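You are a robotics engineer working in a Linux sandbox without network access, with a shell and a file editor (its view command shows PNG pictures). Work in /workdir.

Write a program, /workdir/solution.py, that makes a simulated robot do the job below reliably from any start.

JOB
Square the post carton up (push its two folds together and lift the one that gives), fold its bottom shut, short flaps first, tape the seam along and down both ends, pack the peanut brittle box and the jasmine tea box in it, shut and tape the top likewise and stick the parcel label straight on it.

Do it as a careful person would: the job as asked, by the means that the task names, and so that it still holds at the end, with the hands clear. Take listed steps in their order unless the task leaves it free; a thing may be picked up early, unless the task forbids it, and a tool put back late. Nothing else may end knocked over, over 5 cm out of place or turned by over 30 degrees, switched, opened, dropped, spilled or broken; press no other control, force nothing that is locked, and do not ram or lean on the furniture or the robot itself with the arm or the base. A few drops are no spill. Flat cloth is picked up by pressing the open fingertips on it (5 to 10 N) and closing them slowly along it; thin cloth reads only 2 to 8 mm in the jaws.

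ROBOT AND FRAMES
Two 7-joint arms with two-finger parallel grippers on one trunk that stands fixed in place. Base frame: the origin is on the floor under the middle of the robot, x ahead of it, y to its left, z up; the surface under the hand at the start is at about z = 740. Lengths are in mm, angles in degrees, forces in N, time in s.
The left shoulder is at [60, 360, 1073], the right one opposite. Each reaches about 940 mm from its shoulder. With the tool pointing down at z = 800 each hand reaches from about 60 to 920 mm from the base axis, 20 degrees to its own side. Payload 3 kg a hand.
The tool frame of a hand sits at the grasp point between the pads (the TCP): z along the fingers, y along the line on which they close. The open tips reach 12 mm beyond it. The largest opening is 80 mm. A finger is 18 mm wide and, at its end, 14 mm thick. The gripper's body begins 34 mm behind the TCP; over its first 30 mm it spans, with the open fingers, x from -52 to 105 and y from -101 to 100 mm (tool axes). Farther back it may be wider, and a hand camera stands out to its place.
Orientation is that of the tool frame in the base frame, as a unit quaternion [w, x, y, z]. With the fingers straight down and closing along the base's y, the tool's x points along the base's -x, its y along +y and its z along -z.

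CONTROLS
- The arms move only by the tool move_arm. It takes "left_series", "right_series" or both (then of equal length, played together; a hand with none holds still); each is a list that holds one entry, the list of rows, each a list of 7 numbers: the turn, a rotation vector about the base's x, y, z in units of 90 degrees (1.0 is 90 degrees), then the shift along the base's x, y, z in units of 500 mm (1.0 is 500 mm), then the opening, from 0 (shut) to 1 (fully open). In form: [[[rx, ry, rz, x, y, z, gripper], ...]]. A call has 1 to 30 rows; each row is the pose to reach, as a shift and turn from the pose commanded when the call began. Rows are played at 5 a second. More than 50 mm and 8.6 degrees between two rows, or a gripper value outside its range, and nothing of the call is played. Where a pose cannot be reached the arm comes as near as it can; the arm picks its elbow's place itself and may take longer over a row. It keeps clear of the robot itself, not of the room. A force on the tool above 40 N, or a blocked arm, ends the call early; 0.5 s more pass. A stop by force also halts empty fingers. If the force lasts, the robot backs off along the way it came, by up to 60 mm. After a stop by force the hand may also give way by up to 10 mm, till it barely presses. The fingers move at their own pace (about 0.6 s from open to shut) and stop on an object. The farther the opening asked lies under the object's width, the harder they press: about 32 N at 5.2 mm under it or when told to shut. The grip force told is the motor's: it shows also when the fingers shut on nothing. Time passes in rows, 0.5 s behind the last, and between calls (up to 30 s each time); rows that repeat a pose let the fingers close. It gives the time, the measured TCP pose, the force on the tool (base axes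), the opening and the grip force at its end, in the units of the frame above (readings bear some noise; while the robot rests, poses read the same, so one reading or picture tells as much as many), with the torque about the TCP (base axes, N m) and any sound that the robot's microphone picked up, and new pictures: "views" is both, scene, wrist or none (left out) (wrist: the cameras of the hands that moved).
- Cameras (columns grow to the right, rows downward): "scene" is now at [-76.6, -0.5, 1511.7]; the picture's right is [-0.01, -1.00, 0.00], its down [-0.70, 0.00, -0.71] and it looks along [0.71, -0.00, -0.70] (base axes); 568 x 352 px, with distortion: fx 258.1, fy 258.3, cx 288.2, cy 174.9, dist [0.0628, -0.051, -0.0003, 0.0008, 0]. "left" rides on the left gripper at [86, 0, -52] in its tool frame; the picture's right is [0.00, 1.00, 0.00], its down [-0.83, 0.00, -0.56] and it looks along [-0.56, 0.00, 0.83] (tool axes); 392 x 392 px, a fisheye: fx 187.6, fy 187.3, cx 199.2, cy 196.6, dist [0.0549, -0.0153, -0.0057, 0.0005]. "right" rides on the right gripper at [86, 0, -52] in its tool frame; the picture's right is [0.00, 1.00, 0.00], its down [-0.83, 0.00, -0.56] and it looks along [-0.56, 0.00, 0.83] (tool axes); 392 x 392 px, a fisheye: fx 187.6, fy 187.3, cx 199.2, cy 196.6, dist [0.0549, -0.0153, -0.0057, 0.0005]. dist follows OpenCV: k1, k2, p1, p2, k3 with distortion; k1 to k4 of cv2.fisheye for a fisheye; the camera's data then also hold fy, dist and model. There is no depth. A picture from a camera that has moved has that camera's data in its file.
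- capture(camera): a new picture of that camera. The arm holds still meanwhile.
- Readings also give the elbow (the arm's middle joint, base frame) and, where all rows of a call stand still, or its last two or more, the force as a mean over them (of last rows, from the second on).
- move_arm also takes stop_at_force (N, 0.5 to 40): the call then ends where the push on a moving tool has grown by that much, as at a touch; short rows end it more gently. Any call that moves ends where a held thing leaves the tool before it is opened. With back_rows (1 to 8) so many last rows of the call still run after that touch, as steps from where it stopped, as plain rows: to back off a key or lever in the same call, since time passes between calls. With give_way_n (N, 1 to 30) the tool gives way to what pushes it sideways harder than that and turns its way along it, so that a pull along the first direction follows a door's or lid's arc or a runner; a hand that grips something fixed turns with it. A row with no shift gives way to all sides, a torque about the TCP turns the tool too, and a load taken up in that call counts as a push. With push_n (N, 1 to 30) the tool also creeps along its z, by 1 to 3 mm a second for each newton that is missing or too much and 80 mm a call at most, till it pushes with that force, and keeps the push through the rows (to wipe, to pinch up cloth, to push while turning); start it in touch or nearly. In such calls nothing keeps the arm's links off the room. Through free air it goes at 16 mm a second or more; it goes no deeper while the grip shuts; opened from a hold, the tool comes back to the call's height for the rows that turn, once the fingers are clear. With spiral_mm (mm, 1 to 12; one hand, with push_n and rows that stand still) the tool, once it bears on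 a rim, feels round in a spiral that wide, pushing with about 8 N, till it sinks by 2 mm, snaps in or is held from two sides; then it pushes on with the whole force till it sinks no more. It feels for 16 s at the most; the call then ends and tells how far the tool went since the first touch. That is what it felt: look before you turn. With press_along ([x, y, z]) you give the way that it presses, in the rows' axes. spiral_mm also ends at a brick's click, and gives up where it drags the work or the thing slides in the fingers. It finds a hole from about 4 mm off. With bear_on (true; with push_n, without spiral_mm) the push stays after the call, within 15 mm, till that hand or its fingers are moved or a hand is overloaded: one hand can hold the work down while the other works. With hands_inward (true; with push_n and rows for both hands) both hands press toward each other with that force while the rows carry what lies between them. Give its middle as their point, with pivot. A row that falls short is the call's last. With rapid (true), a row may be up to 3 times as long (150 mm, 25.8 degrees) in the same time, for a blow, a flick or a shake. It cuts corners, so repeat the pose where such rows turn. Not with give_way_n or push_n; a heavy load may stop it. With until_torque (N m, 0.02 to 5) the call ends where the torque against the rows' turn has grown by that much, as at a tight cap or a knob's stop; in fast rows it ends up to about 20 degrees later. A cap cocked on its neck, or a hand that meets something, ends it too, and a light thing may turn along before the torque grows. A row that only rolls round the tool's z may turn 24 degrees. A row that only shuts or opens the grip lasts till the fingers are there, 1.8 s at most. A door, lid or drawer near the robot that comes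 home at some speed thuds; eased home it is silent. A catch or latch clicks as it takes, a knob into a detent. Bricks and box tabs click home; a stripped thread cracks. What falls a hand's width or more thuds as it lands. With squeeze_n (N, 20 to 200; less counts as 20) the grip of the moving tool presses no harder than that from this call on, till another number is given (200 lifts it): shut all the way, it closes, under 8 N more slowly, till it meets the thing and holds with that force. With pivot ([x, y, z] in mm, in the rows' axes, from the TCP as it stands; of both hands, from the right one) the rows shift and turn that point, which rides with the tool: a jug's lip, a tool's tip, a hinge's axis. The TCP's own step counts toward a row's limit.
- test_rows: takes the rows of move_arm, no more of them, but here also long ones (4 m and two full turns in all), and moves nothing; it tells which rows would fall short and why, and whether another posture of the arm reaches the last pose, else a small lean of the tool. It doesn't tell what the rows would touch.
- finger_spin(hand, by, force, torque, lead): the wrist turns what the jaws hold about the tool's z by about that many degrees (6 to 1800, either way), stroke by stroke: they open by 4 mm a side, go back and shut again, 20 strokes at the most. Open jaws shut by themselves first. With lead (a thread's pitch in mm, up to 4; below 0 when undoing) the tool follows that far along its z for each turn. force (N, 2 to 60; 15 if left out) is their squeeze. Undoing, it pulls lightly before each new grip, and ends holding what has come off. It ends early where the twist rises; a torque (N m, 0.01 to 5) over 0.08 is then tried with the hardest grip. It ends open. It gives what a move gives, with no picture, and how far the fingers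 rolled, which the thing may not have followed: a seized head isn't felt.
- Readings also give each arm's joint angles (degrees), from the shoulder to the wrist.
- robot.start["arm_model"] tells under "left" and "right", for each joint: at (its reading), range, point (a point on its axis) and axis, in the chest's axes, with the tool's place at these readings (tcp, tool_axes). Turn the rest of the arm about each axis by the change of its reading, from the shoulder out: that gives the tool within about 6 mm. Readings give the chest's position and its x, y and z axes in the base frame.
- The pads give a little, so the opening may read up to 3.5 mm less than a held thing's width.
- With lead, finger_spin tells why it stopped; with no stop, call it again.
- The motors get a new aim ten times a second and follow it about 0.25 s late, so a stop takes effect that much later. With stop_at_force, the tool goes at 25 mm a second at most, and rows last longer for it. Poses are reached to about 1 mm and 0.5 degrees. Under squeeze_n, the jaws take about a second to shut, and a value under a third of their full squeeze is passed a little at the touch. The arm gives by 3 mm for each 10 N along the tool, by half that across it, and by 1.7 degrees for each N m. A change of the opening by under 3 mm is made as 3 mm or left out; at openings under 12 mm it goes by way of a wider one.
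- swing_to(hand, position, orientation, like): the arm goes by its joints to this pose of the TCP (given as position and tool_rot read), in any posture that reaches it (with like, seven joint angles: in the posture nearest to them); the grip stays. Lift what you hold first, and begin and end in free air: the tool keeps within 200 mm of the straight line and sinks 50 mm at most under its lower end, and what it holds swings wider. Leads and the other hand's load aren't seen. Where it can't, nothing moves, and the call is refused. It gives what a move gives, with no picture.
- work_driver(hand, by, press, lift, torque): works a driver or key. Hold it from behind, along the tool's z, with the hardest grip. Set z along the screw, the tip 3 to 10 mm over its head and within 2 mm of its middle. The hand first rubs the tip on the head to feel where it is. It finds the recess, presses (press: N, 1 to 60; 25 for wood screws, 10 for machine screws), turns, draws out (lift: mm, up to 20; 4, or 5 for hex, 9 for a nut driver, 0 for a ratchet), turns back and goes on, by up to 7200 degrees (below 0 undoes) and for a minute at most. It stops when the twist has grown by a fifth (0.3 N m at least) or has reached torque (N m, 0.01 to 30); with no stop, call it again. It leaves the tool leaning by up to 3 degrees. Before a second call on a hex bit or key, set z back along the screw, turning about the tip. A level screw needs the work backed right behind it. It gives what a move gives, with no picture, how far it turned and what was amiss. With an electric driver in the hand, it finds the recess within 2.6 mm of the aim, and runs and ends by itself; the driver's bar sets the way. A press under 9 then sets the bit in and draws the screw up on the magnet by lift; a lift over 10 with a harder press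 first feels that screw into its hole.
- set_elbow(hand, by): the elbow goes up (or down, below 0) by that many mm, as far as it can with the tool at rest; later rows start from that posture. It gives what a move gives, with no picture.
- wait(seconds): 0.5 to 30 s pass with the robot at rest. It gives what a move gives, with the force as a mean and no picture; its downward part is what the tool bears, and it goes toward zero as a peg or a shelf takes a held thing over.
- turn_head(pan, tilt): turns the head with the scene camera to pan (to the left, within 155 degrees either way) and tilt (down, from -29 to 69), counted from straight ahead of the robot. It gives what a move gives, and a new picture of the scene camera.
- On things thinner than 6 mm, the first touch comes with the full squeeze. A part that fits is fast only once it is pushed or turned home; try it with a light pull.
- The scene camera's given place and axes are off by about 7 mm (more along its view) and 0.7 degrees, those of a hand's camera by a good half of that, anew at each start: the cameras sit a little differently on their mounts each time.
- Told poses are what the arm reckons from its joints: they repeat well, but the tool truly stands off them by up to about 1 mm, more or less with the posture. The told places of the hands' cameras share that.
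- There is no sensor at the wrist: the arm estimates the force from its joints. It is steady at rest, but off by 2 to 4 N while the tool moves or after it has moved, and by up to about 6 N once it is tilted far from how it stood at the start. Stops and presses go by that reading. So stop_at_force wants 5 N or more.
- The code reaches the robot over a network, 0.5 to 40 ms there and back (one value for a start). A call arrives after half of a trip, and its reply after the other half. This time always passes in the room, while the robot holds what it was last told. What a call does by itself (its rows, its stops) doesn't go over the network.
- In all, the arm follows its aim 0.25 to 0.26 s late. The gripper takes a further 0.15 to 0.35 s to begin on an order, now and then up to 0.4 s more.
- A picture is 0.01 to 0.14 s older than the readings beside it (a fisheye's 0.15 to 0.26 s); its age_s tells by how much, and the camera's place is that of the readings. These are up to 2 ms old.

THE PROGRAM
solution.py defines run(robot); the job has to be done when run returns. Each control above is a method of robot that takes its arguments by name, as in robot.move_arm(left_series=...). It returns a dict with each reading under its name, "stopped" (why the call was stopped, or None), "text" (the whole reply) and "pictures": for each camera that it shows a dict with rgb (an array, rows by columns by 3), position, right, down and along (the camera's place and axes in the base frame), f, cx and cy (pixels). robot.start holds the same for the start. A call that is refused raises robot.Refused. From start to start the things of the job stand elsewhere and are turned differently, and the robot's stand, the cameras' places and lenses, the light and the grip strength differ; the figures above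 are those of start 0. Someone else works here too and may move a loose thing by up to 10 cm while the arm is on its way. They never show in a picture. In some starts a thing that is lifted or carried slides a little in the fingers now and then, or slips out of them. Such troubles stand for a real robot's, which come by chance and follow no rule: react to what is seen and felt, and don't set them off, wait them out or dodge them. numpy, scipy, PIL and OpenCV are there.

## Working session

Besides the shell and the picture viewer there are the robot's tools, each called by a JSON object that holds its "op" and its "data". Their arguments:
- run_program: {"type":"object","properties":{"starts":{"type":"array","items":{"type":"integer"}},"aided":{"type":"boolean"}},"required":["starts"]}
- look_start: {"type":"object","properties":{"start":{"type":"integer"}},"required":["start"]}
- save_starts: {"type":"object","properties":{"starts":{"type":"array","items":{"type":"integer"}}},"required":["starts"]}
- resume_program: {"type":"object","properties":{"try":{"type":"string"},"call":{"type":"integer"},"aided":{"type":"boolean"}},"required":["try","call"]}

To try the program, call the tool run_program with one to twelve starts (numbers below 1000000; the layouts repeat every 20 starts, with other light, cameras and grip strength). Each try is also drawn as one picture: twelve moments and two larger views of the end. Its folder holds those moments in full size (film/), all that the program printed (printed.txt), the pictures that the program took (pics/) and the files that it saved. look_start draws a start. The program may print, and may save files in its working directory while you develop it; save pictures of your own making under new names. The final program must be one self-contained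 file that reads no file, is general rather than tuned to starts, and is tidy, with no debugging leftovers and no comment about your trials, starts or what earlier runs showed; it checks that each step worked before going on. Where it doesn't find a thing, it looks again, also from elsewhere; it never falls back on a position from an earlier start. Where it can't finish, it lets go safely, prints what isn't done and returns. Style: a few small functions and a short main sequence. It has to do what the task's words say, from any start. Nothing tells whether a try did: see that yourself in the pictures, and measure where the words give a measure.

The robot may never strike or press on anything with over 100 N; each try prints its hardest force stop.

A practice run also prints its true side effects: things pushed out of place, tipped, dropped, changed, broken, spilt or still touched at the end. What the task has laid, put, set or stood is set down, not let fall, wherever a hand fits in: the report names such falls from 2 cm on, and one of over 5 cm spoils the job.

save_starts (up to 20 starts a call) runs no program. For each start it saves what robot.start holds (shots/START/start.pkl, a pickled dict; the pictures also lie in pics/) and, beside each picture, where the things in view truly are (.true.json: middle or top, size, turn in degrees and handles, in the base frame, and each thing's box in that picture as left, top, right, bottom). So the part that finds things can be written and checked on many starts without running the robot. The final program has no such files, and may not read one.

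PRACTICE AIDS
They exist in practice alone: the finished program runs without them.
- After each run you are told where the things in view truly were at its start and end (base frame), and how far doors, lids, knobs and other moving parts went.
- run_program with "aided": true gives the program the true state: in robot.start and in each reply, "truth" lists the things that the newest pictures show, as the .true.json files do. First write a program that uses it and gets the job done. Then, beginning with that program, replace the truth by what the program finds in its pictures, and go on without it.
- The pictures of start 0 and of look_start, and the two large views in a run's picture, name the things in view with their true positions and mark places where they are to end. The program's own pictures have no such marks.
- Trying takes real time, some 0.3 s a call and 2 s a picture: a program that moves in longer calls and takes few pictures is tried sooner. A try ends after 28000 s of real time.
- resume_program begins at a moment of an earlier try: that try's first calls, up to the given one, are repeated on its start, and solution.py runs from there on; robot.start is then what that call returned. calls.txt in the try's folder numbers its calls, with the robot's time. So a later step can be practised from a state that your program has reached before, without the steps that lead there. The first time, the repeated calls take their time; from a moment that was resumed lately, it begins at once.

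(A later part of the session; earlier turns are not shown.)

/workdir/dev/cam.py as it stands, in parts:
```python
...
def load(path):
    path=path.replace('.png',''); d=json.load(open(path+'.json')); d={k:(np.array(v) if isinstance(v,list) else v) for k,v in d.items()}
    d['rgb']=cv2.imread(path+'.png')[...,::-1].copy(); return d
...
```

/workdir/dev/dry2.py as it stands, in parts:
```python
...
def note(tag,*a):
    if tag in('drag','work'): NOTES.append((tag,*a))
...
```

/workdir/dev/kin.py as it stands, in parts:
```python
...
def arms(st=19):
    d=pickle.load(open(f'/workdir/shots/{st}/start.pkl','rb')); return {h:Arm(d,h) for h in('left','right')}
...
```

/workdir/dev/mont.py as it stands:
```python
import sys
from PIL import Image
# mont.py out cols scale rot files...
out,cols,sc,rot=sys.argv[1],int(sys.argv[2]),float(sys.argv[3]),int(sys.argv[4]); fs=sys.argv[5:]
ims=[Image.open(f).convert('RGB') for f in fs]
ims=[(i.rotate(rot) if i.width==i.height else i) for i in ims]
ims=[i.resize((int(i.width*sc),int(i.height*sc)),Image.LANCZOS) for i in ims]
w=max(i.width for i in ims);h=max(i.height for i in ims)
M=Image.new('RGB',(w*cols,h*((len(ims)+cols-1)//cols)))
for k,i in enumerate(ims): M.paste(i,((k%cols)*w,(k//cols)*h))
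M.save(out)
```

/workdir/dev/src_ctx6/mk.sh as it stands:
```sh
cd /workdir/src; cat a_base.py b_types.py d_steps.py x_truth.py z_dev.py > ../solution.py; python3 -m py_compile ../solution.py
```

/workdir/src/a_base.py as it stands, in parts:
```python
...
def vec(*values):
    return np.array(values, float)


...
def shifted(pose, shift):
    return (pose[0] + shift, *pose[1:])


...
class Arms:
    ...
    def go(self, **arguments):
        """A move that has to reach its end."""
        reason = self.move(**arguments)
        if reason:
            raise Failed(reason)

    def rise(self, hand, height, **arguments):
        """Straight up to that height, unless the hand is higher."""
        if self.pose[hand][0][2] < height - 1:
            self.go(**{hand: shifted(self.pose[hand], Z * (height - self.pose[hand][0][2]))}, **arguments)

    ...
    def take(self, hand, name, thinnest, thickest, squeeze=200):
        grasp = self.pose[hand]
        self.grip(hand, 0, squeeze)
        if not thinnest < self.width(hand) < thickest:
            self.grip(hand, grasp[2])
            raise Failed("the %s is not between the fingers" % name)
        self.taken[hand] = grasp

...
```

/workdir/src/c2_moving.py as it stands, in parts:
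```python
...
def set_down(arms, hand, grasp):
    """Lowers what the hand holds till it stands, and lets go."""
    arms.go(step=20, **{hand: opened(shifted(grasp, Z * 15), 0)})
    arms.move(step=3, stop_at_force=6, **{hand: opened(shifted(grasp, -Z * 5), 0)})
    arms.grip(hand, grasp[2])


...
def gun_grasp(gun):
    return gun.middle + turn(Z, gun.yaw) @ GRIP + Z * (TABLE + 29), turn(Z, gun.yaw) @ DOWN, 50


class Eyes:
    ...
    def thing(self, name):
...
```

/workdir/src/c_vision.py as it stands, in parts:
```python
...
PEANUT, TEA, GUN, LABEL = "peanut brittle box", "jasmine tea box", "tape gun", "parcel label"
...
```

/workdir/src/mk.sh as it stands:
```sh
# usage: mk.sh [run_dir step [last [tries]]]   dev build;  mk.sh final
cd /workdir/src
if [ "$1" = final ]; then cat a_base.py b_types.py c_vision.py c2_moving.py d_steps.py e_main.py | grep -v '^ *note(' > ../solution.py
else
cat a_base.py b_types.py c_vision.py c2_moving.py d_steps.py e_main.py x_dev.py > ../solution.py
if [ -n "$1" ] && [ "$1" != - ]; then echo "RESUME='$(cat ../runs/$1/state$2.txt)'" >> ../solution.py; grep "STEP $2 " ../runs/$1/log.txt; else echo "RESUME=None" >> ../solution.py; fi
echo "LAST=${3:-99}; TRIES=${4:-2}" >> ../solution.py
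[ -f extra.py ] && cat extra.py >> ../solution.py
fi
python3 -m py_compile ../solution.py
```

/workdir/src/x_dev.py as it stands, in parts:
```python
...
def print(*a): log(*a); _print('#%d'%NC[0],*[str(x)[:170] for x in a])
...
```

```bash
cd /workdir; cat src/c_vision.py; cat dev/rep.sh; ls runs | tail -12; sh dev/rep.sh 073
```

```text
# ---------------------------------------------------------------- shapes
# A shape is an array of blocks; a block is a corner and the three edges that leave it.

CORNERS = np.array([(1, *corner) for corner in product((0, 1), repeat=3)], float)
EDGES = np.array([(1, *np.roll((t, *ends), k)) for k in range(3) for ends in product((0, 1), repeat=2)
                  for t in np.linspace(0.03, 0.97, 16)])


def block(middle, size, yaw=0):
    edges = (turn(Z, yaw) * size).T
    return np.array([[middle - edges.sum(axis=0) / 2, *edges]])


def placed(shape, x, y, yaw):
    shape = shape @ turn(Z, yaw).T
    shape[:, 0] += x, y, TABLE
    return shape


def tube(skew, upper=(0, 0, 0, 0), lower=(0, 0, 0, 0)):
    """The carton about its middle, with its walls along z. Its flaps are folded in by these angles."""
    slant = heading(skew)[0]
    walls = ((X, Y, slant * WIDTH / 2), (X, -Y, -slant * WIDTH / 2),
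             (slant, np.cross(Z, slant), -X * LENGTH / 2), (slant, np.cross(slant, Z), X * LENGTH / 2))
    blocks = []
    for k, (way, outward, middle) in enumerate(walls):
        span, height = (LENGTH, DEPTH) if k < 2 else (WIDTH, DEPTH - 2 * SHORT_DROP)
        blocks.append([middle - way * span / 2 - Z * height / 2, way * span, outward * BOARD, Z * height])
        for up, angle in (Z, upper[k]), (-Z, lower[k]):
            face, width = outward * cos(angle) + up * sin(angle), span - 2 * BOARD
            corner = middle + (outward - face) * BOARD / 2 + up * height / 2 - way * width / 2
            blocks.append([corner, way * width, face * BOARD, (up * cos(angle) - outward * sin(angle)) * FLAP])
    return np.array(blocks)


def lying_shape(x, y, yaw, skew):
    """The carton on a long wall; with little skew it is flat."""
    shape = tube(skew) @ np.array([-Y, Z, -X])
    shape[:, 0, 2] += WIDTH / 2 * sin(skew) + BOARD
    return placed(shape, x, y, yaw)


def standing_shape(hinge, x, y, yaw, skew, *flaps):
    shape = tube(skew, flaps, [0 if hinge > TABLE + DEPTH + 20 else 90] * 4)
    shape[:, 0, 2] += hinge - TABLE - DEPTH / 2
    return placed(shape, x, y, yaw)


def on_end_shape(x, y, yaw, *flaps):
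    """The carton on a short wall, its open end toward the robot."""
    shape = tube(90, flaps, [90] * 4) @ np.array([Z, Y, -X])
    shape[:, 0, 2] += LENGTH / 2 + BOARD
    return placed(shape, x, y, yaw)


Kind = namedtuple("Kind", "size blocks colour yaws")
PEANUT, TEA, GUN, LABEL = "peanut brittle box", "jasmine tea box", "tape gun", "parcel label"
KINDS = {
    PEANUT: Kind((110, 52, 36), block(Z * 18, (110, 52, 36)), "yellow", range(0, 180, 10)),
    TEA: Kind((80, 50, 40), block(Z * 20, (80, 50, 40)), "green", range(0, 180, 10)),
    GUN: Kind((306, 124, 58), np.vstack([block(vec(-89, -17, 29), (128, 22, 30))] + [
        block(vec(34, 10, 47), (102, 27.3, 20), yaw) for yaw in range(0, 180, 30)]), "gun", range(-180, 180, 10)),
    LABEL: Kind((114, 76, 75), block(Z * 75, (114, 76, 0.2)), "white", range(-60, 61, 10)),
}


# ---------------------------------------------------------------- finding shapes in pictures

def project(picture, points):
    x, y, z = np.moveaxis((points - picture["position"]) @ picture["axes"].T, -1, 0)
    k = picture["dist"]
    if picture["model"] == "fisheye":
        radius = np.hypot(x, y) + 1e-9
        angle = np.arctan2(radius, z)
        scale = np.polyval([*k[::-1], 1], np.minimum(angle, 1.4) ** 2) * angle / radius
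    else:
        scale = np.polyval([k[4], k[1], k[0], 1], np.minimum((x ** 2 + y ** 2) / z ** 2, 2)) / z
    return np.float32(x * scale * picture["f"] + picture["cx"]), np.float32(y * scale * picture["fy"] + picture["cy"])


def colours_at(picture, points):
    return cv2.remap(np.float32(picture["rgb"]), *project(picture, points), cv2.INTER_LINEAR)


def grid(xs, ys, z=TABLE):
    return np.stack(np.meshgrid(xs, ys, [z]), -1)[:, :, 0]


def remounted(picture, error):
    """The picture with its camera shifted along and turned about its own axes."""
    axes = Rotation.from_rotvec(-np.radians(error[3:])).as_matrix() @ picture["axes"]
    return dict(picture, position=picture["position"] + error[:3] @ picture["axes"], axes=axes)


def table_grey(picture):
    """The commonest hue on the table is that of its grey top."""
    rgb = cv2.blur(colours_at(picture, grid(np.arange(520, 760, 4), np.arange(-750, 350, 4))), (3, 3)).reshape(-1, 3)
    rgb = rgb[rgb.min(axis=1) > 40]
    hues = np.log(rgb[:, ::2] / rgb[:, 1:2])
    return np.median(rgb[max((np.linalg.norm(hues - hue, axis=1) < 0.05 for hue in hues[::50]), key=np.sum)], axis=0)


def coloured(rgb, colour):
    """Marks the pixels of a colour; the table's grey is 1."""
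    r, g, b = np.moveaxis(rgb + 0.02, -1, 0)
    warmth = (r - b) / (r + b)
    return {"card": (warmth > 0.14) & (g > 0.55 * r) & (r > 0.08), "tape": (warmth > 0.33) & (g < 0.73 * r),
            "gun": (warmth > 0.15) & (g < 0.71 * r) & (r > 0.15), "yellow": (warmth > 0.33) & (g > 0.72 * r) & (r > 0.5),
            "green": (g > 1.12 * r) & (g > 1.1 * b), "white": (b > 1.3) & (abs(warmth) < 0.2)}[colour]


class Plan:
    """The part of a picture round a shape, laid out on a level plane, with the pixels of one colour marked."""

    def __init__(self, picture, shape, colour, margin, pitch):
        corners = (CORNERS @ shape).reshape(-1, 3)
        self.picture, self.pitch, self.origin = picture, pitch, Z * corners[:, 2].mean()
        seen = self.pixels(corners) * pitch
        low, high = seen.min(axis=0) - margin, seen.max(axis=0) + margin
        self.origin[:2] = low
        self.rgb = colours_at(picture, grid(np.arange(low[0], high[0], pitch), np.arange(low[1], high[1], pitch), self.origin[2]))
        self.mask = cv2.medianBlur(np.uint8(coloured(self.rgb, colour)), 3)
        if colour != "card":                    # fills the print in
            self.mask = cv2.morphologyEx(self.mask, cv2.MORPH_CLOSE, np.ones([int(7 / pitch) * 2 + 1] * 2))

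    def pixels(self, points):
        eye = self.picture["position"]
        rays = points - eye
        return (eye + rays * (self.origin[2] - eye[2]) / np.minimum(rays[..., 2:], -20) - self.origin)[..., :2] / self.pitch

    def cover(self, shape):
        image = np.zeros_like(self.mask)
        for corners in self.pixels(CORNERS @ shape):
            cv2.fillConvexPoly(image, cv2.convexHull(np.int32(corners * 16)), 1, shift=4)
        return image

    def depth(self, mask):
        """How far each pixel lies inside a mask, in mm."""
        inside, outside = (np.minimum(cv2.distanceTransform(m, cv2.DIST_L2, 5), 500) for m in (mask, 1 - mask))
        return cv2.GaussianBlur(inside - outside, (0, 0), 1) * self.pitch

    def sample(self, image, points):
        return map_coordinates(image, self.pixels(points).T[::-1], output=float, order=1, mode="nearest")

    def outline(self, shape):
        """Which points of a shape's edges make its outline."""
        long_enough = np.repeat(np.linalg.norm(shape[:, 1:], axis=2) > 10, len(EDGES) // 3)
        cover = cv2.morphologyEx(self.cover(shape), cv2.MORPH_CLOSE, np.ones([int(5 / self.pitch) * 2 + 1] * 2))
        return long_enough & (self.sample(self.depth(cover), (EDGES @ shape).reshape(-1, 3)) < 1.6 * self.pitch)


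def search(plan, shape, guess, yaws):
    """The values (x, y, yaw, ...) at which a shape matches the marked pixels best."""
    best = -1, guess
    for yaw in yaws:
        cover = plan.cover(shape(*guess[:2], yaw, *guess[3:]))
        x, y, w, h = cv2.boundingRect(cv2.dilate(cover, np.ones((9, 9))))
        scores = cv2.matchTemplate(np.float32(plan.mask), np.float32(cover[y:y + h, x:x + w]), cv2.TM_CCOEFF_NORMED)
        _, score, _, (u, v) = cv2.minMaxLoc(scores)
        if score > best[0]:
            best = score, vec(guess[0] + (u - x) * plan.pitch, guess[1] + (v - y) * plan.pitch, yaw, *guess[3:])
    return best[1]


def fit(plans, shape_in, guess, spread):
    """Fits a shape's outline to the marked pixels. Returns its values and the share of the outline that agrees."""
    depths = [plan.depth(plan.mask) for plan in plans]
    guess, spread = np.r_[guess, 0], np.r_[spread, 0.5]         # the last value is the margin that blur adds
    values = guess

    def misses(values):
        return np.concatenate([plan.sample(depth, (EDGES @ shape_in(plan, values[:-1])).reshape(-1, 3)[outline])
                               for plan, depth, outline in zip(plans, depths, outlines)]) - values[-1]

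    for reach in vec(8, 4, 2, 1.5) * plans[0].pitch:
        outlines = [plan.outline(shape_in(plan, values[:-1])) for plan in plans]
        values = least_squares(lambda v: np.r_[np.tanh(misses(v) / reach) * reach, 3 * (v - guess) / spread],
                               values, x_scale=spread, ftol=1e-4, max_nfev=25).x
    return values[:-1], np.mean(abs(misses(values)) < 2 * reach)


def locate(picture, shape, colour, guess, spread, reach, yaws):
    """Looks for a shape within reach of a guess. Returns its values and the share of its outline that agrees."""
    pitch = np.clip(np.linalg.norm(picture["position"] - (*guess[:2], TABLE)) / picture["f"] * 0.65, 1, 3)
    for margin in reach, 50:
        guess = search(Plan(picture, shape(*guess), colour, margin, 3.5), shape, guess, yaws)
        plan = Plan(picture, shape(*guess), colour, 70, pitch)
        for k in np.flatnonzero(spread[3:] >= 10) + 3:       # folds that may stand at any angle
            trials = [np.r_[guess[:k], guess[k] + step, guess[k + 1:]] for step in range(-90, 91, 10) if -70 < guess[k] + step < 100]
            guess = min(trials, key=lambda v: np.sum(plan.cover(shape(*v)) != plan.mask) * pitch ** 2 + 15 * abs(v[k] - guess[k]))
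    return fit([plan], lambda _, values: shape(*values), guess, spread)


def calibrate(pictures, flat, spread):
    """Finds how a camera sits on its mount from its pictures of the flat carton. Returns that, the carton and the agreement."""
    def as_seen(plan, values):
        told, true = plan.picture, remounted(plan.picture, values[4:])
        shape = lying_shape(*values[:4])
        shape[:, 0] -= true["position"]
        shape = shape @ true["axes"].T @ told["axes"]
        shape[:, 0] += told["position"]
        return shape

    plans = [Plan(picture, lying_shape(*flat), "card", 60, 1.25 if picture["model"] == "fisheye" else 3) for picture in pictures]
    values, share = fit(plans, as_seen, np.r_[flat, np.zeros(6)], spread)
    return values[4:], values[:4], share


def edge_across(picture, xs, ys, levels):
    """The line (slope, x at y = 0) across the table on which the brightness rises most clearly between two levels."""
    def rises(slope):
        points = grid(xs, ys)
        points[..., 0] += (points[..., 1] - ys.mean()) * slope
        blue = np.clip(colours_at(picture, points)[..., 2], *levels)
        return (blue[:, 4:] - blue[:, :-4]).mean(axis=0)

    slope = max(np.arange(-0.45, 0.46, 0.015), key=lambda slope: rises(slope).max())
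    return vec(slope, xs[rises(slope).argmax() + 2] - ys.mean() * slope)
cd /workdir/runs; for d in $1_*; do echo "== $d: $(grep -c . $d/calls.txt) calls"; grep -h "Backing\|NOT DONE\| DONE\| gun (\| goods (\| label (\|drag\|taped" $d/log.txt | sed 's/np.float64//g; s/array//g; s/  */ /g; s/\(\.[0-9]\)[0-9]*/\1/g' | cut -c1-150 | tr '\n' ';'; echo; done
070_start17
070_start3
070_start6
070_start9
071_start22
072_start22
073_start20
073_start21
073_start26
073_start29
073_start30
073_start37
== 073_start20: 507 calls
#35 drag pea [-61.2 12.8 0. ] 0.0 [ -9. -13.8 773. ] [ 0. -1.] 16.8;#41 goods (([12.9, -0.7, 18.9]), 0) 48.8;#52 drag jas [-41.4 25.2 0. ] -45.0 [ 31.8 10.7 785. ] [ 0.1 -1. ] 6.8;#58 goods (([-41.4, -3.3, 15.2]), 0) 46.5;#205 gun (([-41.9, 17.1, -0.1]), 0) 22.0;#224 gun (([-42.1, 16.1, -0.6]), 90) 22.0;#240 taped 0.9 1.0;#302 goods (([-20.1, -0.3, 6.4]), 0) 48.5;#306 goods (([-20.9, -0.4, 6.5]), 0) 48.5;#331 goods (([-21.6, 0. , 7.7]), 0) 45.5;#335 goods (([-21.3, 0.2, 7.5]), 0) 45.5;#428 gun (([-40.8, 17. , 0.8]), 1) 22.0;#447 gun (([-41.3, 17.5, 1. ]), 90) 22.0;#463 taped 1.0 1.0;#505 label ((0.0), (28.6), (-0.1));#507 DONE;
== 073_start21: 294 calls
#42 drag pea [-39. 59.5 0. ] -45.0 [ 0. 0. 773.] [ 0. -1.] 20;#48 goods (([ 1.2, 0.2, 16.1]), 0) 45.5;#196 gun (([-38.1, 17.6, 12.6]), 17) 22.0;#215 gun (([-42. , 16.4, 4.3]), 94) 22.2;#231 taped 0.0 0.0;#231 Backing off: the tape has not taken;#255 gun (([-38.6, 17.5, 14.1]), 19) 22.0;#274 gun (([-40.7, 17.5, 13.8]), 104) 22.0;#290 taped 0.0 0.0;#290 Backing off: the tape has not taken;#294 NOT DONE shut and tape the bottom Failed('the tape has not taken');
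== 073_start26: 336 calls
#37 drag pea [159. 243.8 0. ] 0.0 [ 0. 0. 773.] [-0. -0.9] 14.2;#43 goods (([-6.2, 0.2, 13.2]), 0) 49.2;#192 gun (([-40.3, 17.1, 0.4]), 0) 21.8;#211 gun (([-40.6, 17.1, 3. ]), 93) 22.1;#227 taped 1.0 1.0;#289 goods (([-18.8, -0. , 7.3]), 0) 47.5;#293 goods (([-19.4, 0.4, 7.2]), 0) 47.5;#296 Backing off: the peanut brittle box catches on something;#320 goods (([-18.6, -0. , 8.1]), 0) 47.3;#324 goods (([-18.3, 0.8, 8.4]), 0) 47.3;#327 Backing off: the peanut brittle box catches on something;#336 NOT DONE pack the peanut brittle box Failed('the peanut brittle box catches on something');
== 073_start29: 298 calls
#38 Backing off: stopped in row 6 (right hand): the held thing left the tool; the commanded pose is now the measured one;#200 gun (([-39.6, 17.2, 13.3]), 19) 21.8;#219 gun (([-44.8, 15.3, 4.5]), 95) 22.6;#235 taped 0.0 0.0;#235 Backing off: the tape has not taken;#259 gun (([-39.8, 17.1, 12.8]), 19) 21.8;#278 gun (([-43.7, 16.1, 3.2]), 94) 22.2;#294 taped 0.0 0.0;#294 Backing off: the tape has not taken;#298 NOT DONE shut and tape the bottom Failed('the tape has not taken');
== 073_start30: 329 calls
#35 drag pea [ 19.9 214.2 0. ] 0.0 [-32.9 -2. 773. ] [ 0. -1.] 13.5;#41 goods (([-33.6, 0.5, 15.8]), 0) 48.6;#42 Backing off: stopped in row 21 (left hand): the held thing left the tool; the commanded pose is now the measured one;#194 Backing off: stopped in row 4 (right hand): the held thing left the tool; the commanded pose is now the measured one;#222 gun (([-41.3, 16.9, 0.9]), 0) 21.8;#241 gun (([-42.9, 15.8, 0.4]), 90) 22.1;#257 taped 1.0 1.0;#319 goods (([-20.2, -0.4, 6.6]), 0) 48.6;#323 goods (([-20. , -0.3, 6.3]), 0) 48.6;#326 Backing off: the peanut brittle box catches on something;#329 NOT DONE pack the peanut brittle box Failed('row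 10 (row 10: joint 7 at its end (1 is at the shoulder); short by 22.0 mm and 5.0 degrees)');
== 073_start37: 601 calls
#35 drag pea [ -0.5 235.2 0. ] 0.0 [ 0. 0. 773.] [ 0. -1.] 15.0;#41 goods (([-7. , 0.5, 14.2]), 0) 48.5;#62 drag jas [138.7 171.5 0. ] 0.0 [ -3.5 23.7 777. ] [-0.1 -1. ] 14.5;#68 goods (([20. , 1.5, 23.3]), 0) 47.6;#201 gun (([-40.7, 15.9, 0.2]), 1) 21.8;#205 Backing off: stopped in row 16 (left hand): the force on the tool passed its limit at 40 N (the readings are from after the stop); the commanded ;#237 gun (([-40. , 16.5, 1. ]), 0) 21.8;#256 gun (([-39.5, 16.9, 0.9]), 90) 22.0;#272 taped 0.8 1.0;#342 Backing off: stopped in row 5 (left hand): the force on the tool changed by as much as was asked; the commanded pose now lies on the row's line, ;#363 goods (([-22.4, -0.3, 5.5]), 0) 48.4;#369 goods (([-21.3, -0.2, 5.8]), 0) 48.4;#392 goods (([-19.5, -0.3, 8.9]), 0) 46.5;#396 goods (([-18.9, -0.1, 9.3]), 0) 46.5;#505 gun (([-39.6, 16.2, 1. ]), 0) 21.8;#524 gun (([-39.1, 17. , 0.7]), 90) 21.8;#540 taped 0.9 1.0;#570 Backing off: stopped in row 4 (left hand): the force on the tool passed its limit at 40 N (the readings are from after the stop); the commanded p;#598 Backing off: stopped in row 6 (left hand): the force on the tool passed its limit at 45 N (the readings are from after the stop); the commanded p;#602 NOT DONE stick the label on Failed('stopped in row 6 (left hand): the force on the tool passed its limit at 45 N (the readings are from after the;
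```

```bash
cd /workdir/runs; sed -n '/^186 /,/^216 /p' 073_start21/joints.txt | cut -c1-200 | awk '{$3="";print}' | sed 's/ \[[^R]*R/ R/'; grep "^#1[89]\|^#2[01]" 073_start21/log.txt; sed -n 188,197p 073_start21/calls.txt | cut -c1-200; ls 073_start21 073_start21/pics | head -80
```

```text
186 move_arm  R [-6, -12, 6, 124, 22, 71, 76] [541, -293, 1132] F[2, 0, 2] w80.0
188 move_arm  R [-6, -12, 6, 123, 22, 71, 76] [541, -293, 1132] F[2, 0, 2] w50.0
189 swing_to  R [-27, 15, -2, 107, 0, 57, -23] [598, -661, 1009] F[3, 1, 0] w50.0
190 move_arm  R [-27, 15, -2, 107, 0, 57, -23] [598, -661, 1009] F[3, 1, 0] w50.0
192 move_arm  R [-27, 33, -2, 111, 2, 34, -24] [598, -662, 818] F[1, 0, 2] w50.0
193 move_arm  R [-27, 39, -1, 110, 2, 30, -24] [598, -661, 768] F[2, 0, 1] w50.0
194 move_arm  R [-27, 39, -1, 110, 2, 30, -24] [598, -661, 769] F[2, 0, 3] w22.0
195 move_arm  R [-26, 24, -2, 112, 1, 44, -23] [598, -662, 899] F[1, 1, -3] w22.0
197 move_arm  R [-27, 20, 3, 102, 71, 114, 43] [612, -378, 1152] F[2, 0, 0] w21.9
198 move_arm  R [-15, 30, 10, 101, 78, 95, 38] [673, -211, 1051] F[2, 0, 0] w22.0
199 move_arm  R [-15, 27, 10, 106, 78, 94, 35] [651, -212, 1051] F[6, 2, 1] w22.6
200 move_arm  R [-18, 13, 10, 118, 78, 98, 26] [591, -219, 1109] F[2, 1, 0] w22.0
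201 move_arm  R [-19, 7, 9, 127, 78, 99, 16] [548, -223, 1103] F[2, -1, 0] w22.0
202 move_arm  R [-19, 7, 9, 127, 78, 100, 16] [548, -223, 1104] F[3, -1, 7] w22.0
203 move_arm  R [-19, 7, 9, 127, 78, 100, 16] [548, -223, 1104] F[3, 0, 6] w22.0
204 swing_to  R [-19, 7, 9, 127, 78, 100, 16] [548, -223, 1104] F[1, 0, 5] w22.0
205 move_arm  R [-19, 7, 9, 127, 78, 99, 16] [549, -223, 1105] F[2, -1, 9] w22.0
206 move_arm  R [-19, 7, 9, 127, 78, 99, 16] [549, -223, 1105] F[3, 0, 8] w22.0
207 move_arm  R [-19, 7, 9, 127, 78, 99, 16] [548, -223, 1105] F[4, 0, 7] w22.0
208 move_arm  R [-21, -11, 5, 152, 73, 103, -6] [403, -237, 1081] F[4, -1, 6] w22.4
209 move_arm  R [-24, -25, 0, 167, 66, 107, -15] [311, -246, 1070] F[2, -2, 6] w22.2
210 move_arm  R [-26, -22, 0, 171, 62, 106, -28] [283, -249, 1035] F[-1, 0, 0] w22.9
211 move_arm  R [-25, -10, 0, 169, 61, 100, -38] [283, -249, 986] F[0, -1, 1] w23.0
212 move_arm  R [-23, -13, 2, 164, 66, 102, -10] [327, -245, 1025] F[-5, -1, 1] w23.1
213 move_arm  R [-24, -17, 0, 168, 64, 104, -11] [299, -248, 1025] F[3, 0, 1] w23.0
214 move_arm  R [-32, -5, -8, 146, 50, 116, 3] [351, -383, 1067] F[3, 0, 0] w22.2
216 move_arm  R [-26, 17, -3, 109, 1, 53, -23] [598, -661, 979] F[0, 0, -3] w22.0
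#19   see card fish [ 506.4 -378.8   -4.6    2.2] 0.56 [[463.0, -297.0, -95.0]]
#19   cal [ -0.2   1.3 -10.2   0.3  -0.1   0. ] [ 501.1 -374.4   -4.7    2.2] 1.00
#187   see card fish [ 535.1 -224.7    5.7   89.8   88.9   90.    89.1   86.6] 0.96 [[535.0, -226.0, 5.0], 90, 90, 90, 90]
#191   see gun fish [ 642.2 -649.8   -6.5] 0.80 [ 641. -651.   -6.]
#196 gun (array([-38.1,  17.6,  12.6]), 17) 22.0
#215 gun (array([-42. ,  16.4,   4.3]), 94) 22.2
188 349.4 s move_arm
189 352.4 s swing_to
190 353.5 s move_arm
191 353.6 s capture
192 355.3 s move_arm
193 357.8 s move_arm
194 359.7 s move_arm
195 361.4 s move_arm
196 361.4 s capture
197 367.3 s move_arm
073_start21:
calls.txt
film
film.png
joints.txt
log.txt
pics
printed.txt
solution.py
state0.txt
state1.txt
state2.txt
state3.txt
state4.txt
state5.txt

073_start21/pics:
000_left.json
000_left.png
000_right.json
000_right.png
000_scene.json
000_scene.png
001_scene.json
001_scene.png
006_scene.json
006_scene.png
007_left.json
007_left.png
008_right.json
008_right.png
011_right.json
011_right.png
015_right.json
015_right.png
018_right.json
018_right.png
025_left.json
025_left.png
028_left.json
028_left.png
032_left.json
032_left.png
036_scene.json
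036_scene.png
037_scene.json
037_scene.png
042_right.json
042_right.png
046_right.json
046_right.png
049_left.json
049_left.png
057_left.json
057_left.png
066_left.json
066_left.png
068_left.json
068_left.png
076_right.json
076_right.png
089_right.json
089_right.png
121_right.json
121_right.png
123_right.json
123_right.png
141_right.json
141_right.png
143_right.json
143_right.png
151_right.json
151_right.png
159_right.json
159_right.png
167_right.json
167_right.png
175_right.json
175_right.png
191_right.json
```

```bash
cd /workdir/runs; ls 073_start21/pics/*.png | tail -22 | tr '\n' ' '; python3 - <<'E'
import pickle,glob
for s in sorted(glob.glob('/workdir/shots/*/start.pkl'))[:1]:
    d=pickle.load(open(s,'rb')); print(d.keys())
E
grep -h "gun (" */log.txt | grep -v "9[0-9])\|10[0-9])" | wc -l; for d in 06[5-9]* 07*; do echo $d $(grep -h " gun (" $d/log.txt | sed 's/array//g; s/  */ /g' | head -1); done
```

```text
073_start21/pics/151_right.png 073_start21/pics/159_right.png 073_start21/pics/167_right.png 073_start21/pics/175_right.png 073_start21/pics/191_right.png 073_start21/pics/206_right.png 073_start21/pics/214_right.png 073_start21/pics/223_right.png 073_start21/pics/227_right.png 073_start21/pics/232_right.png 073_start21/pics/254_right.png 073_start21/pics/267_right.png 073_start21/pics/268_right.png 073_start21/pics/272_right.png 073_start21/pics/279_right.png 073_start21/pics/288_right.png 073_start21/pics/292_right.png 073_start21/pics/297_right.png 073_start21/pics/318_right.png 073_start21/pics/331_right.png 073_start21/pics/332_right.png 073_start21/pics/335_right.png dict_keys(['stopped', 'text', 'time_s', 'left_position', 'left_tool_rot', 'left_wrist_force', 'left_moment', 'left_grip_width', 'left_gripper_force', 'left_joint angles', 'left_elbow',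 'right_position', 'right_tool_rot', 'right_wrist_force', 'right_moment', 'right_grip_width', 'right_gripper_force', 'right_joint angles', 'right_elbow', 'chest position', 'chest axes', 'head pan, tilt', 'pictures', 'arm_model'])
13
065_start39
066_start39
067_start39
068_start39
069_start1
070_start0
070_start10
070_start11
070_start13
070_start14
070_start15
070_start17
070_start3
070_start6
070_start9
071_start22 #175 gun (([-41.8, 16.9, -0.7]), 1) 21.9
072_start22 #399 gun (([-41.8, 17.4, -0.2]), 0) 21.9
073_start20 #205 gun (([-41.9, 17.1, -0.1]), 0) 22.0
073_start21 #196 gun (([-38.1, 17.6, 12.6]), 17) 22.0
073_start26 #192 gun (([-40.3, 17.1, 0.4]), 0) 21.8
073_start29 #200 gun (([-39.6, 17.2, 13.3]), 19) 21.8
073_start30 #222 gun (([-41.3, 16.9, 0.9]), 0) 21.8
073_start37 #201 gun (([-40.7, 15.9, 0.2]), 1) 21.8grep: 065_start39/log.txt: No such file or directory
grep: 066_start39/log.txt: No such file or directory
grep: 067_start39/log.txt: No such file or directory
grep: 068_start39/log.txt: No such file or directory
grep: 069_start1/log.txt: No such file or directory
grep: 070_start0/log.txt: No such file or directory
grep: 070_start10/log.txt: No such file or directory
grep: 070_start11/log.txt: No such file or directory
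grep: 070_start13/log.txt: No such file or directory
grep: 070_start14/log.txt: No such file or directory
grep: 070_start15/log.txt: No such file or directory
grep: 070_start17/log.txt: No such file or directory
grep: 070_start3/log.txt: No such file or directory
grep: 070_start6/log.txt: No such file or directory
grep: 070_start9/log.txt: No such file or directory
```

```bash
cd /workdir/runs; python3 ../dev/mont.py /tmp/m.png 4 1 0 073_start21/pics/227_right.png 073_start21/pics/232_right.png 073_start21/pics/254_right.png 073_start21/pics/292_right.png $(ls 073_start20/pics/*right.png | awk -F/ '{n=substr($3,1,3)+0; if(n>225&&n<275)print}' | head -4); grep -h "gripper_force\|grip" 073_start21/printed.txt | head; python3 - <<'E'
import pickle,glob
for s in sorted(glob.glob('/workdir/shots/*/start.pkl')):
    d=pickle.load(open(s,'rb')); print(s.split('/')[-2],d['right_gripper_force'],end='; ')
E
```

```text
0 0.0; 1 0.0; 10 0.2; 11 0.2; 12 0.1; 13 0.1; 14 0.1; 15 0.1; 16 0.0; 17 0.0; 18 0.1; 19 0.1; 2 0.1; 3 0.1; 4 0.0; 5 0.1; 6 0.2; 7 0.0; 8 0.0; 9 0.0; 
```

View /tmp/m.png

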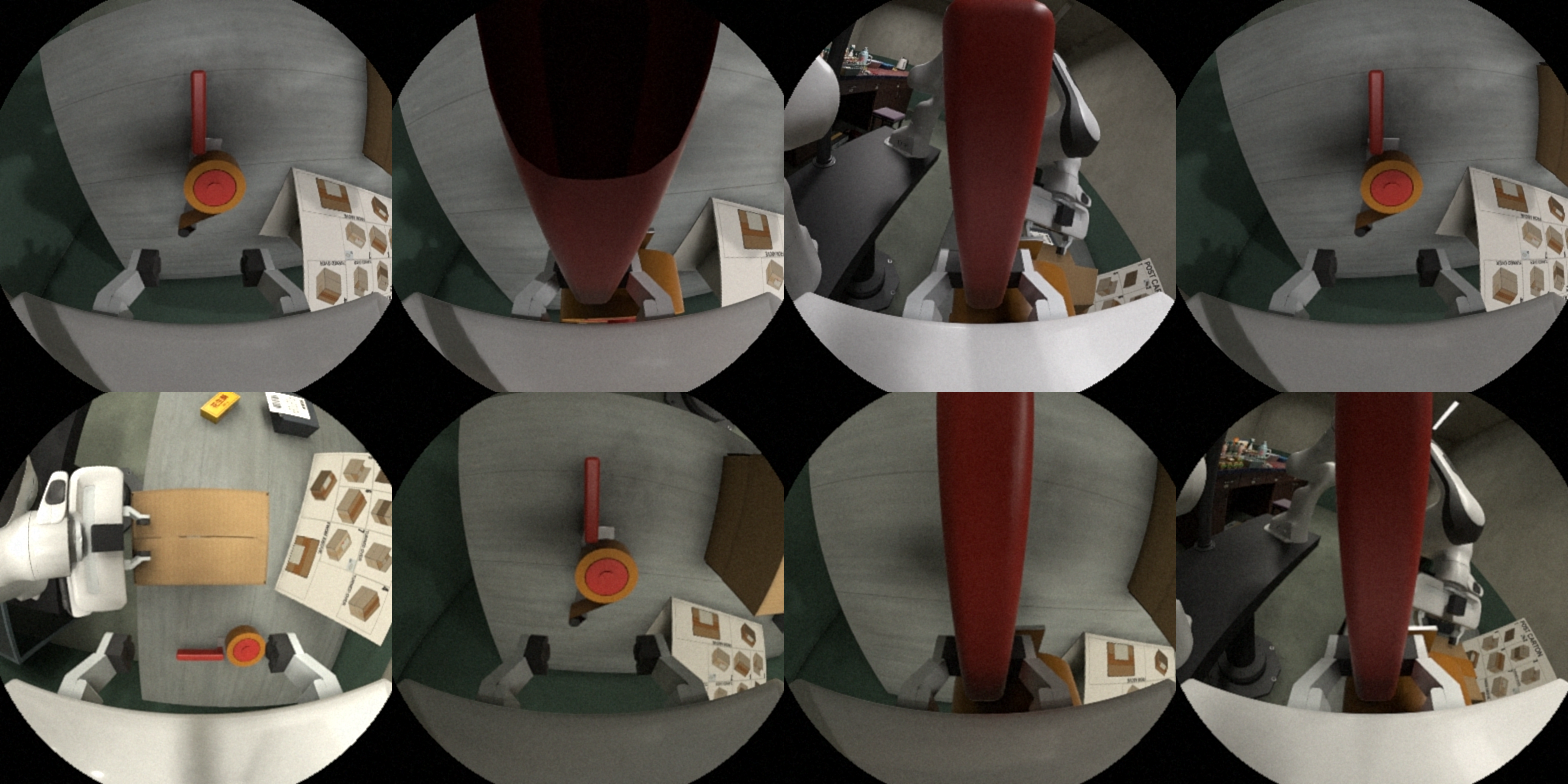

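```bash
cd /workdir/src; cat > extra.py <<'E'
def job(arms,eyes):
    def exp():
        global GRIP
        for gx,dz in (-42,0),(-36,0),(-32,0),(-36,-5),(-36,4):
            GRIP=vec(gx,-17,0)
            grasp=shifted(gun_grasp(eyes.thing(GUN)),Z*dz)
            arms.go(right=shifted(grasp, Z * 50)); arms.go(right=grasp, step=5, stop_at_force=12)
            arms.take("right", GUN, 18, 26); s=arms.state; m0=vec(*s['right_moment']); f0=vec(*s['right_wrist_force'])
            arms.rise("right", 860, step=10); s=arms.robot.wait(seconds=2)
            print(gx,dz,'grip',s['right_gripper_force'],'M',vec(*s['right_moment'])*100,m0*100,'F',s['right_wrist_force'],f0); note('gun')
            set_down(arms,'right',grasp)
    yield 'a',None; yield 'b',None; yield 'exp',exp
E
sh mk.sh 073_start21 2 2 1; cat ../runs/073_start21/pics/227_right.json | head -30; python3 - <<'E'
import json
for t in json.load(open('/workdir/shots/1/pics/000_scene.true.json')):
    if 'gun' in t['name']: print(t)
E
```

```text
#39 STEP 2 make room round the boxes
{"position": [512.1, -650.6, 1061.0], "right": [0.1154, 0.9934, 0.0012], "down": [0.8209, -0.0961, 0.563], "along": [0.5592, -0.064, -0.8265], "f": 187.6, "cx": 199.2, "cy": 196.6, "fy": 187.3, "dist": [0.0549, -0.0153, -0.0057, 0.0005], "model": "fisheye", "age_s": 0.198}Traceback (most recent call last):
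  File "<stdin>", line 3, in <module>
TypeError: string indices must be integers, not 'str'
```

{"op": "resume_program", "data": {"try": "073_start21", "call": 39, "aided": true}}

```text
start 21: the program ran to its end; ended at 145 s after 61 calls; force stops 0; side effects: none; picture: runs/074_start21/film.png
truly, at the start (base frame, mm): post carton middle [507.0, -301.0, 742.0], turned -95.0 degrees; peanut brittle box middle [493.0, -20.0, 758.0], turned -157.0 degrees; post carton inside top [463.0, -297.0, 818.0], turned -95.0 degrees; jasmine tea box middle [443.0, 147.0, 760.0], turned -24.0 degrees; parcel label middle [639.0, 0.0, 815.0], turned -73.0 degrees; post carton back top flap middle [584.0, -458.0, 751.0], turned to 0.0 degrees (shut 90.0, open 0.0); post carton back wall middle [495.0, -450.0, 751.0], turned to 178.0 degrees (shut 90.0, open 0.0); post carton front top flap middle [596.0, -308.0, 742.0], turned to 0.0 degrees (shut 90.0, open 0.0); post carton left top flap middle [595.0, -273.0, 748.0], turned to 0.0 degrees (shut 90.0, open 0.0); post carton left wall middle [510.0, -266.0, 748.0], turned to 2.0 degrees (shut 90.0, open 0.0); post carton back bottom flap middle [407.0, -443.0, 751.0], turned to 0.0 degrees (shut 90.0, open 0.0); post carton front bottom flap middle [419.0, -294.0, 742.0], turned to 0.0 degrees (shut 90.0, open 0.0); post carton left bottom flap middle [426.0, -259.0, 748.0], turned to 0.0 degrees (shut 90.0, open 0.0); leaflet middle [825.0, -314.0, 873.0], turned -109.0 degrees; label feeder middle [664.0, 8.0, 777.0], turned -73.0 degrees; red tape gun middle [641.0, -651.0, 769.0], turned -6.0 degrees
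truly, at the end (base frame, mm): post carton middle [507.0, -301.0, 742.0], turned -95.0 degrees; peanut brittle box middle [493.0, -20.0, 758.0], turned -157.0 degrees; post carton inside top [463.0, -297.0, 818.0], turned -95.0 degrees; jasmine tea box middle [443.0, 147.0, 760.0], turned -24.0 degrees; parcel label middle [639.0, 0.0, 815.0], turned -73.0 degrees; post carton back bottom flap middle [407.0, -443.0, 751.0], turned to 0.0 degrees (shut 90.0, open 0.0); post carton back wall middle [495.0, -450.0, 751.0], turned to 178.0 degrees (shut 90.0, open 0.0); post carton back top flap middle [584.0, -458.0, 751.0], turned to 0.0 degrees (shut 90.0, open 0.0)
truly, parts that move: post carton back top flap turns from 90 (shut) to 0 (open) degrees: 0 at the start, 0 to 0 on the way, 0 at the end; post carton back wall turns from 90 (shut) to 0 (open) degrees: 178 at the start, 178 to 178 on the way, 178 at the end; post carton front top flap turns from 90 (shut) to 0 (open) degrees: 0 at the start, 0 to 0 on the way, 0 at the end; post carton left top flap turns from 90 (shut) to 0 (open) degrees: 0 at the start, 0 to 0 on the way, 0 at the end; post carton left wall turns from 90 (shut) to 0 (open) degrees: 2 at the start, 2 to 2 on the way, 2 at the end; post carton back bottom flap turns from 90 (shut) to 0 (open) degrees: 0 at the start, 0 to 0 on the way, 0 at the end; post carton front bottom flap turns from 90 (shut) to 0 (open) degrees: 0 at the start, 0 to 0 on the way, 0 at the end; post carton left bottom flap turns from 90 (shut) to 0 (open) degrees: 0 at the start, 0 to 0 on the way, 0 at the end
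#46 -42 0 grip 21.8 M [-19.  62.  -8.] [45. 13.  4.] F [3.0, 1.1, -2.9] [-1.5  2.4  4.7]
#58 -36 0 grip 21.5 M [-7. 30. -2.] [21. 33.  4.] F [1.2, 1.2, -3.8] [-1.1  1.6  8.6]
#70 -32 0 grip 22.3 M [ -6.  56. -10.] [12. 26. -1.] F [2.8, 1.0, -3.6] [1.7 1.  1.6]
#82 -36 -5 grip 21.8 M [18. 51. -3.] [22. 47.  5.] F [1.1, 0.3, -2.9] [1.2 2.4 5.1]
#94 -36 4 grip 21.9 M [26. 29.  5.] [15. 47. -7.] F [1.6, 0.5, -4.4] [0.9 2.5 5. ]
#100 DONE
```

```bash
cd /workdir/runs; sed -n '/^29[0-9] /p' 073_start26/joints.txt | sed 's/ R \[.*\] w[0-9.]* / /' | cut -c1-200; grep "^#2[789][0-9]\|^#3" 073_start26/log.txt | cut -c1-170 | head -30; sed -n '/^32[0-9] /p' 073_start30/joints.txt | sed 's/ R \[.*\] w[0-9.]* / /' | cut -c1-200;  grep "^#3[0-9][0-9]" 073_start30/log.txt | cut -c1-170; for s in 20 37; do grep -A3 "left" /dev/null; done; sed -n '/^30[5-9] /p;/^33[5-8] /p' 073_start20/joints.txt | sed 's/ R \[.*\] w[0-9.]* / /' | cut -c1-200
```

```text
290 move_arm L [-5, 14, 18, 113, 30, 48, 86] [656, 177, 1009] F[-1, 0, 1] w47.5  
291 swing_to L [65, 18, -30, 111, 46, 40, 103] [570, -65, 1009] F[0, 1, 0] w47.5  
292 move_arm L [64, 47, -26, 73, 48, 46, 118] [597, -252, 975] F[-1, 1, 1] w47.5  
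294 move_arm L [62, 54, -21, 72, 52, 40, 114] [597, -252, 886] F[0, 2, 1] w47.5  
295 move_arm L [59, 63, -17, 68, 54, 34, 110] [597, -252, 797] F[-1, 1, 1] w47.5  
296 move_arm L [59, 64, -17, 66, 54, 34, 110] [597, -254, 790] F[0, 0, 0] w47.5 stopped in row 6 (left hand): the force on the tool changed  
297 wait L [58, 64, -16, 67, 54, 34, 110] [597, -253, 789] F[-1, 0, 1] w47.5  
298 move_arm L [64, 47, -26, 72, 48, 47, 118] [596, -252, 979] F[-1, 0, 1] w47.5  
299 move_arm L [45, 19, -37, 112, 50, 54, 74] [655, 179, 979] F[-1, 0, 1] w47.5  
#32   cal [-3.   0.8 -0.5 -0.2  0.4 -0.5] [ 668.9 -324.1   11.9    2.1] 1.00
#33   cal [ 3.4  0.8 -7.4  0.1  0.8 -0.2] [ 669.  -324.1   11.9    2.1] 1.00
#34   see yellow radi [487.7 -55.3  93. ] 0.88 [489. -53. -86.]
#34   see green radi [534.1 155.3  80. ] 0.97 [535. 158. -99.]
#34   see gun radi [ 705.1 -670.4   31.3] 0.70 
#34   see white radi [636.7  19.3   1.5] 1.00 [639.  20. -89.]
#34 STEP 1 move the gun out of the way
#34 work (array([ 595., -240.,    0.]), 7)
#34 STEP 2 make room round the boxes
#37   see yellow fish [491.  -53.8  98.3] 0.66 [489. -53. -86.]
#37 drag pea [159.  243.8   0. ] 0.0 [  0.   0. 773.] [-0.  -0.9] 14.265693686670744
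#275   see card fish [ 595.1 -238.2    8.2   89.9  -30.   -31.    -0.1   -0.1] 0.96 [[595.0, -239.0, -172.0], -30, -30, 0, 0]
#275 STEP 9 pack the peanut brittle box
#277   see card fish [ 595.3 -239.1    8.    90.2  -30.8  -29.9   -0.1   -0.1] 0.98 [[595.0, -239.0, -172.0], -30, -30, 0, 0]
#279   see yellow fish [ 497.2 -270.5  137.9] 0.19 [650. 190. -86.]
#283   see yellow fish [654.8 191.6  94.8] 0.69 [650. 190. -86.]
#289 goods (array([-18.8,  -0. ,   7.3]), 0) 47.5
#293 goods (array([-19.4,   0.4,   7.2]), 0) 47.5
#296 Backing off: the peanut brittle box catches on something
#308   see card fish [ 602.3 -239.6   11.6   90.3  -29.9  -31.    -0.3   -0.1] 0.97 [[602.0, -241.0, -169.0], -30, -30, 0, 0]
#310   see yellow fish [ 527.9 -292.8  160.3] 0.21 [655. 193. -85.]
#314   see yellow fish [659.7 194.3  95.4] 0.68 [655. 193. -85.]
#320 goods (array([-18.6,  -0. ,   8.1]), 0) 47.3
#324 goods (array([-18.3,   0.8,   8.4]), 0) 47.3
#327 Backing off: the peanut brittle box catches on something
#336 NOT DONE pack the peanut brittle box Failed('the peanut brittle box catches on something')
#336 Traceback (most recent call last):
320 move_arm L [30, -7, -21, 145, -32, 15, -139] [573, 258, 1009] F[0, -2, -2] w48.6  
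321 swing_to L [64, 18, -29, 111, 46, 40, 102] [571, -61, 1009] F[0, 0, -1] w48.6  
322 move_arm L [63, 46, -24, 73, 47, 47, 119] [596, -250, 975] F[-1, -2, -1] w48.6  
324 move_arm L [61, 53, -20, 73, 50, 40, 114] [596, -250, 885] F[-1, 0, -1] w48.6  
325 move_arm L [59, 63, -17, 68, 55, 35, 110] [597, -249, 797] F[-1, 0, -1] w48.6  
326 move_arm L [59, 64, -17, 67, 54, 35, 110] [598, -251, 789] F[-1, -3, -3] w48.6 stopped in row 7 (left hand): the force on the tool changed  
327 wait L [59, 64, -17, 67, 54, 35, 110] [596, -250, 789] F[-1, -3, -3] w48.6  
328 move_arm L [64, 46, -26, 73, 48, 48, 118] [597, -250, 980] F[0, -1, -2] w48.6  
329 move_arm L [107, 63, -85, 115, 93, 58, 118] [586, -29, 980] F[-1, -3, -1] w48.6  
#305   see card fish [ 595.1 -236.5    7.8   90.   -30.7  -31.    -0.2   -0.1] 0.93 [[596.0, -238.0, -172.0], -30, -30, 0, 0]
#305 STEP 9 pack the peanut brittle box
#307   see card fish [ 595.2 -236.3    7.8   90.   -30.4  -30.8    0.1   -0. ] 0.91 [[596.0, -238.0, -172.0], -30, -30, 0, 0]
#309   see yellow fish [ 699.7 -221.3   97.3] 0.29 [559. 256.   3.]
#313   see yellow fish [559.9 257.7   3.1] 1.00 [559. 256.   3.]
#319 goods (array([-20.2,  -0.4,   6.6]), 0) 48.6
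#323 goods (array([-20. ,  -0.3,   6.3]), 0) 48.6
#326 Backing off: the peanut brittle box catches on something
#329 NOT DONE pack the peanut brittle box Failed('row 10 (row 10: joint 7 at its end (1 is at the shoulder); short by 22.0 mm and 5.0 degrees)')
#329 Traceback (most recent call last):
305 move_arm L [63, 47, -24, 71, 46, 47, 118] [595, -255, 975] F[0, 0, -1] w48.5  
307 move_arm L [61, 54, -20, 71, 50, 41, 114] [595, -255, 885] F[0, 0, 0] w48.5  
308 move_arm L [59, 63, -17, 67, 54, 36, 110] [595, -255, 797] F[1, 0, -1] w48.5  
309 move_arm L [59, 65, -17, 65, 54, 35, 110] [596, -256, 787] F[1, 0, -2] w48.5 stopped in row 7 (left hand): the force on the tool changed  
336 move_arm L [71, 61, -38, 68, 66, 47, 114] [605, -257, 885] F[0, 0, 0] w45.5  
337 move_arm L [69, 67, -35, 65, 69, 43, 112] [605, -258, 818] F[1, 1, 1] w45.5 stopped in row 26 (left hand): the force on the tool changed 
338 move_arm L [69, 67, -35, 64, 69, 43, 112] [605, -258, 818] F[0, 1, 0] w63.5  
```

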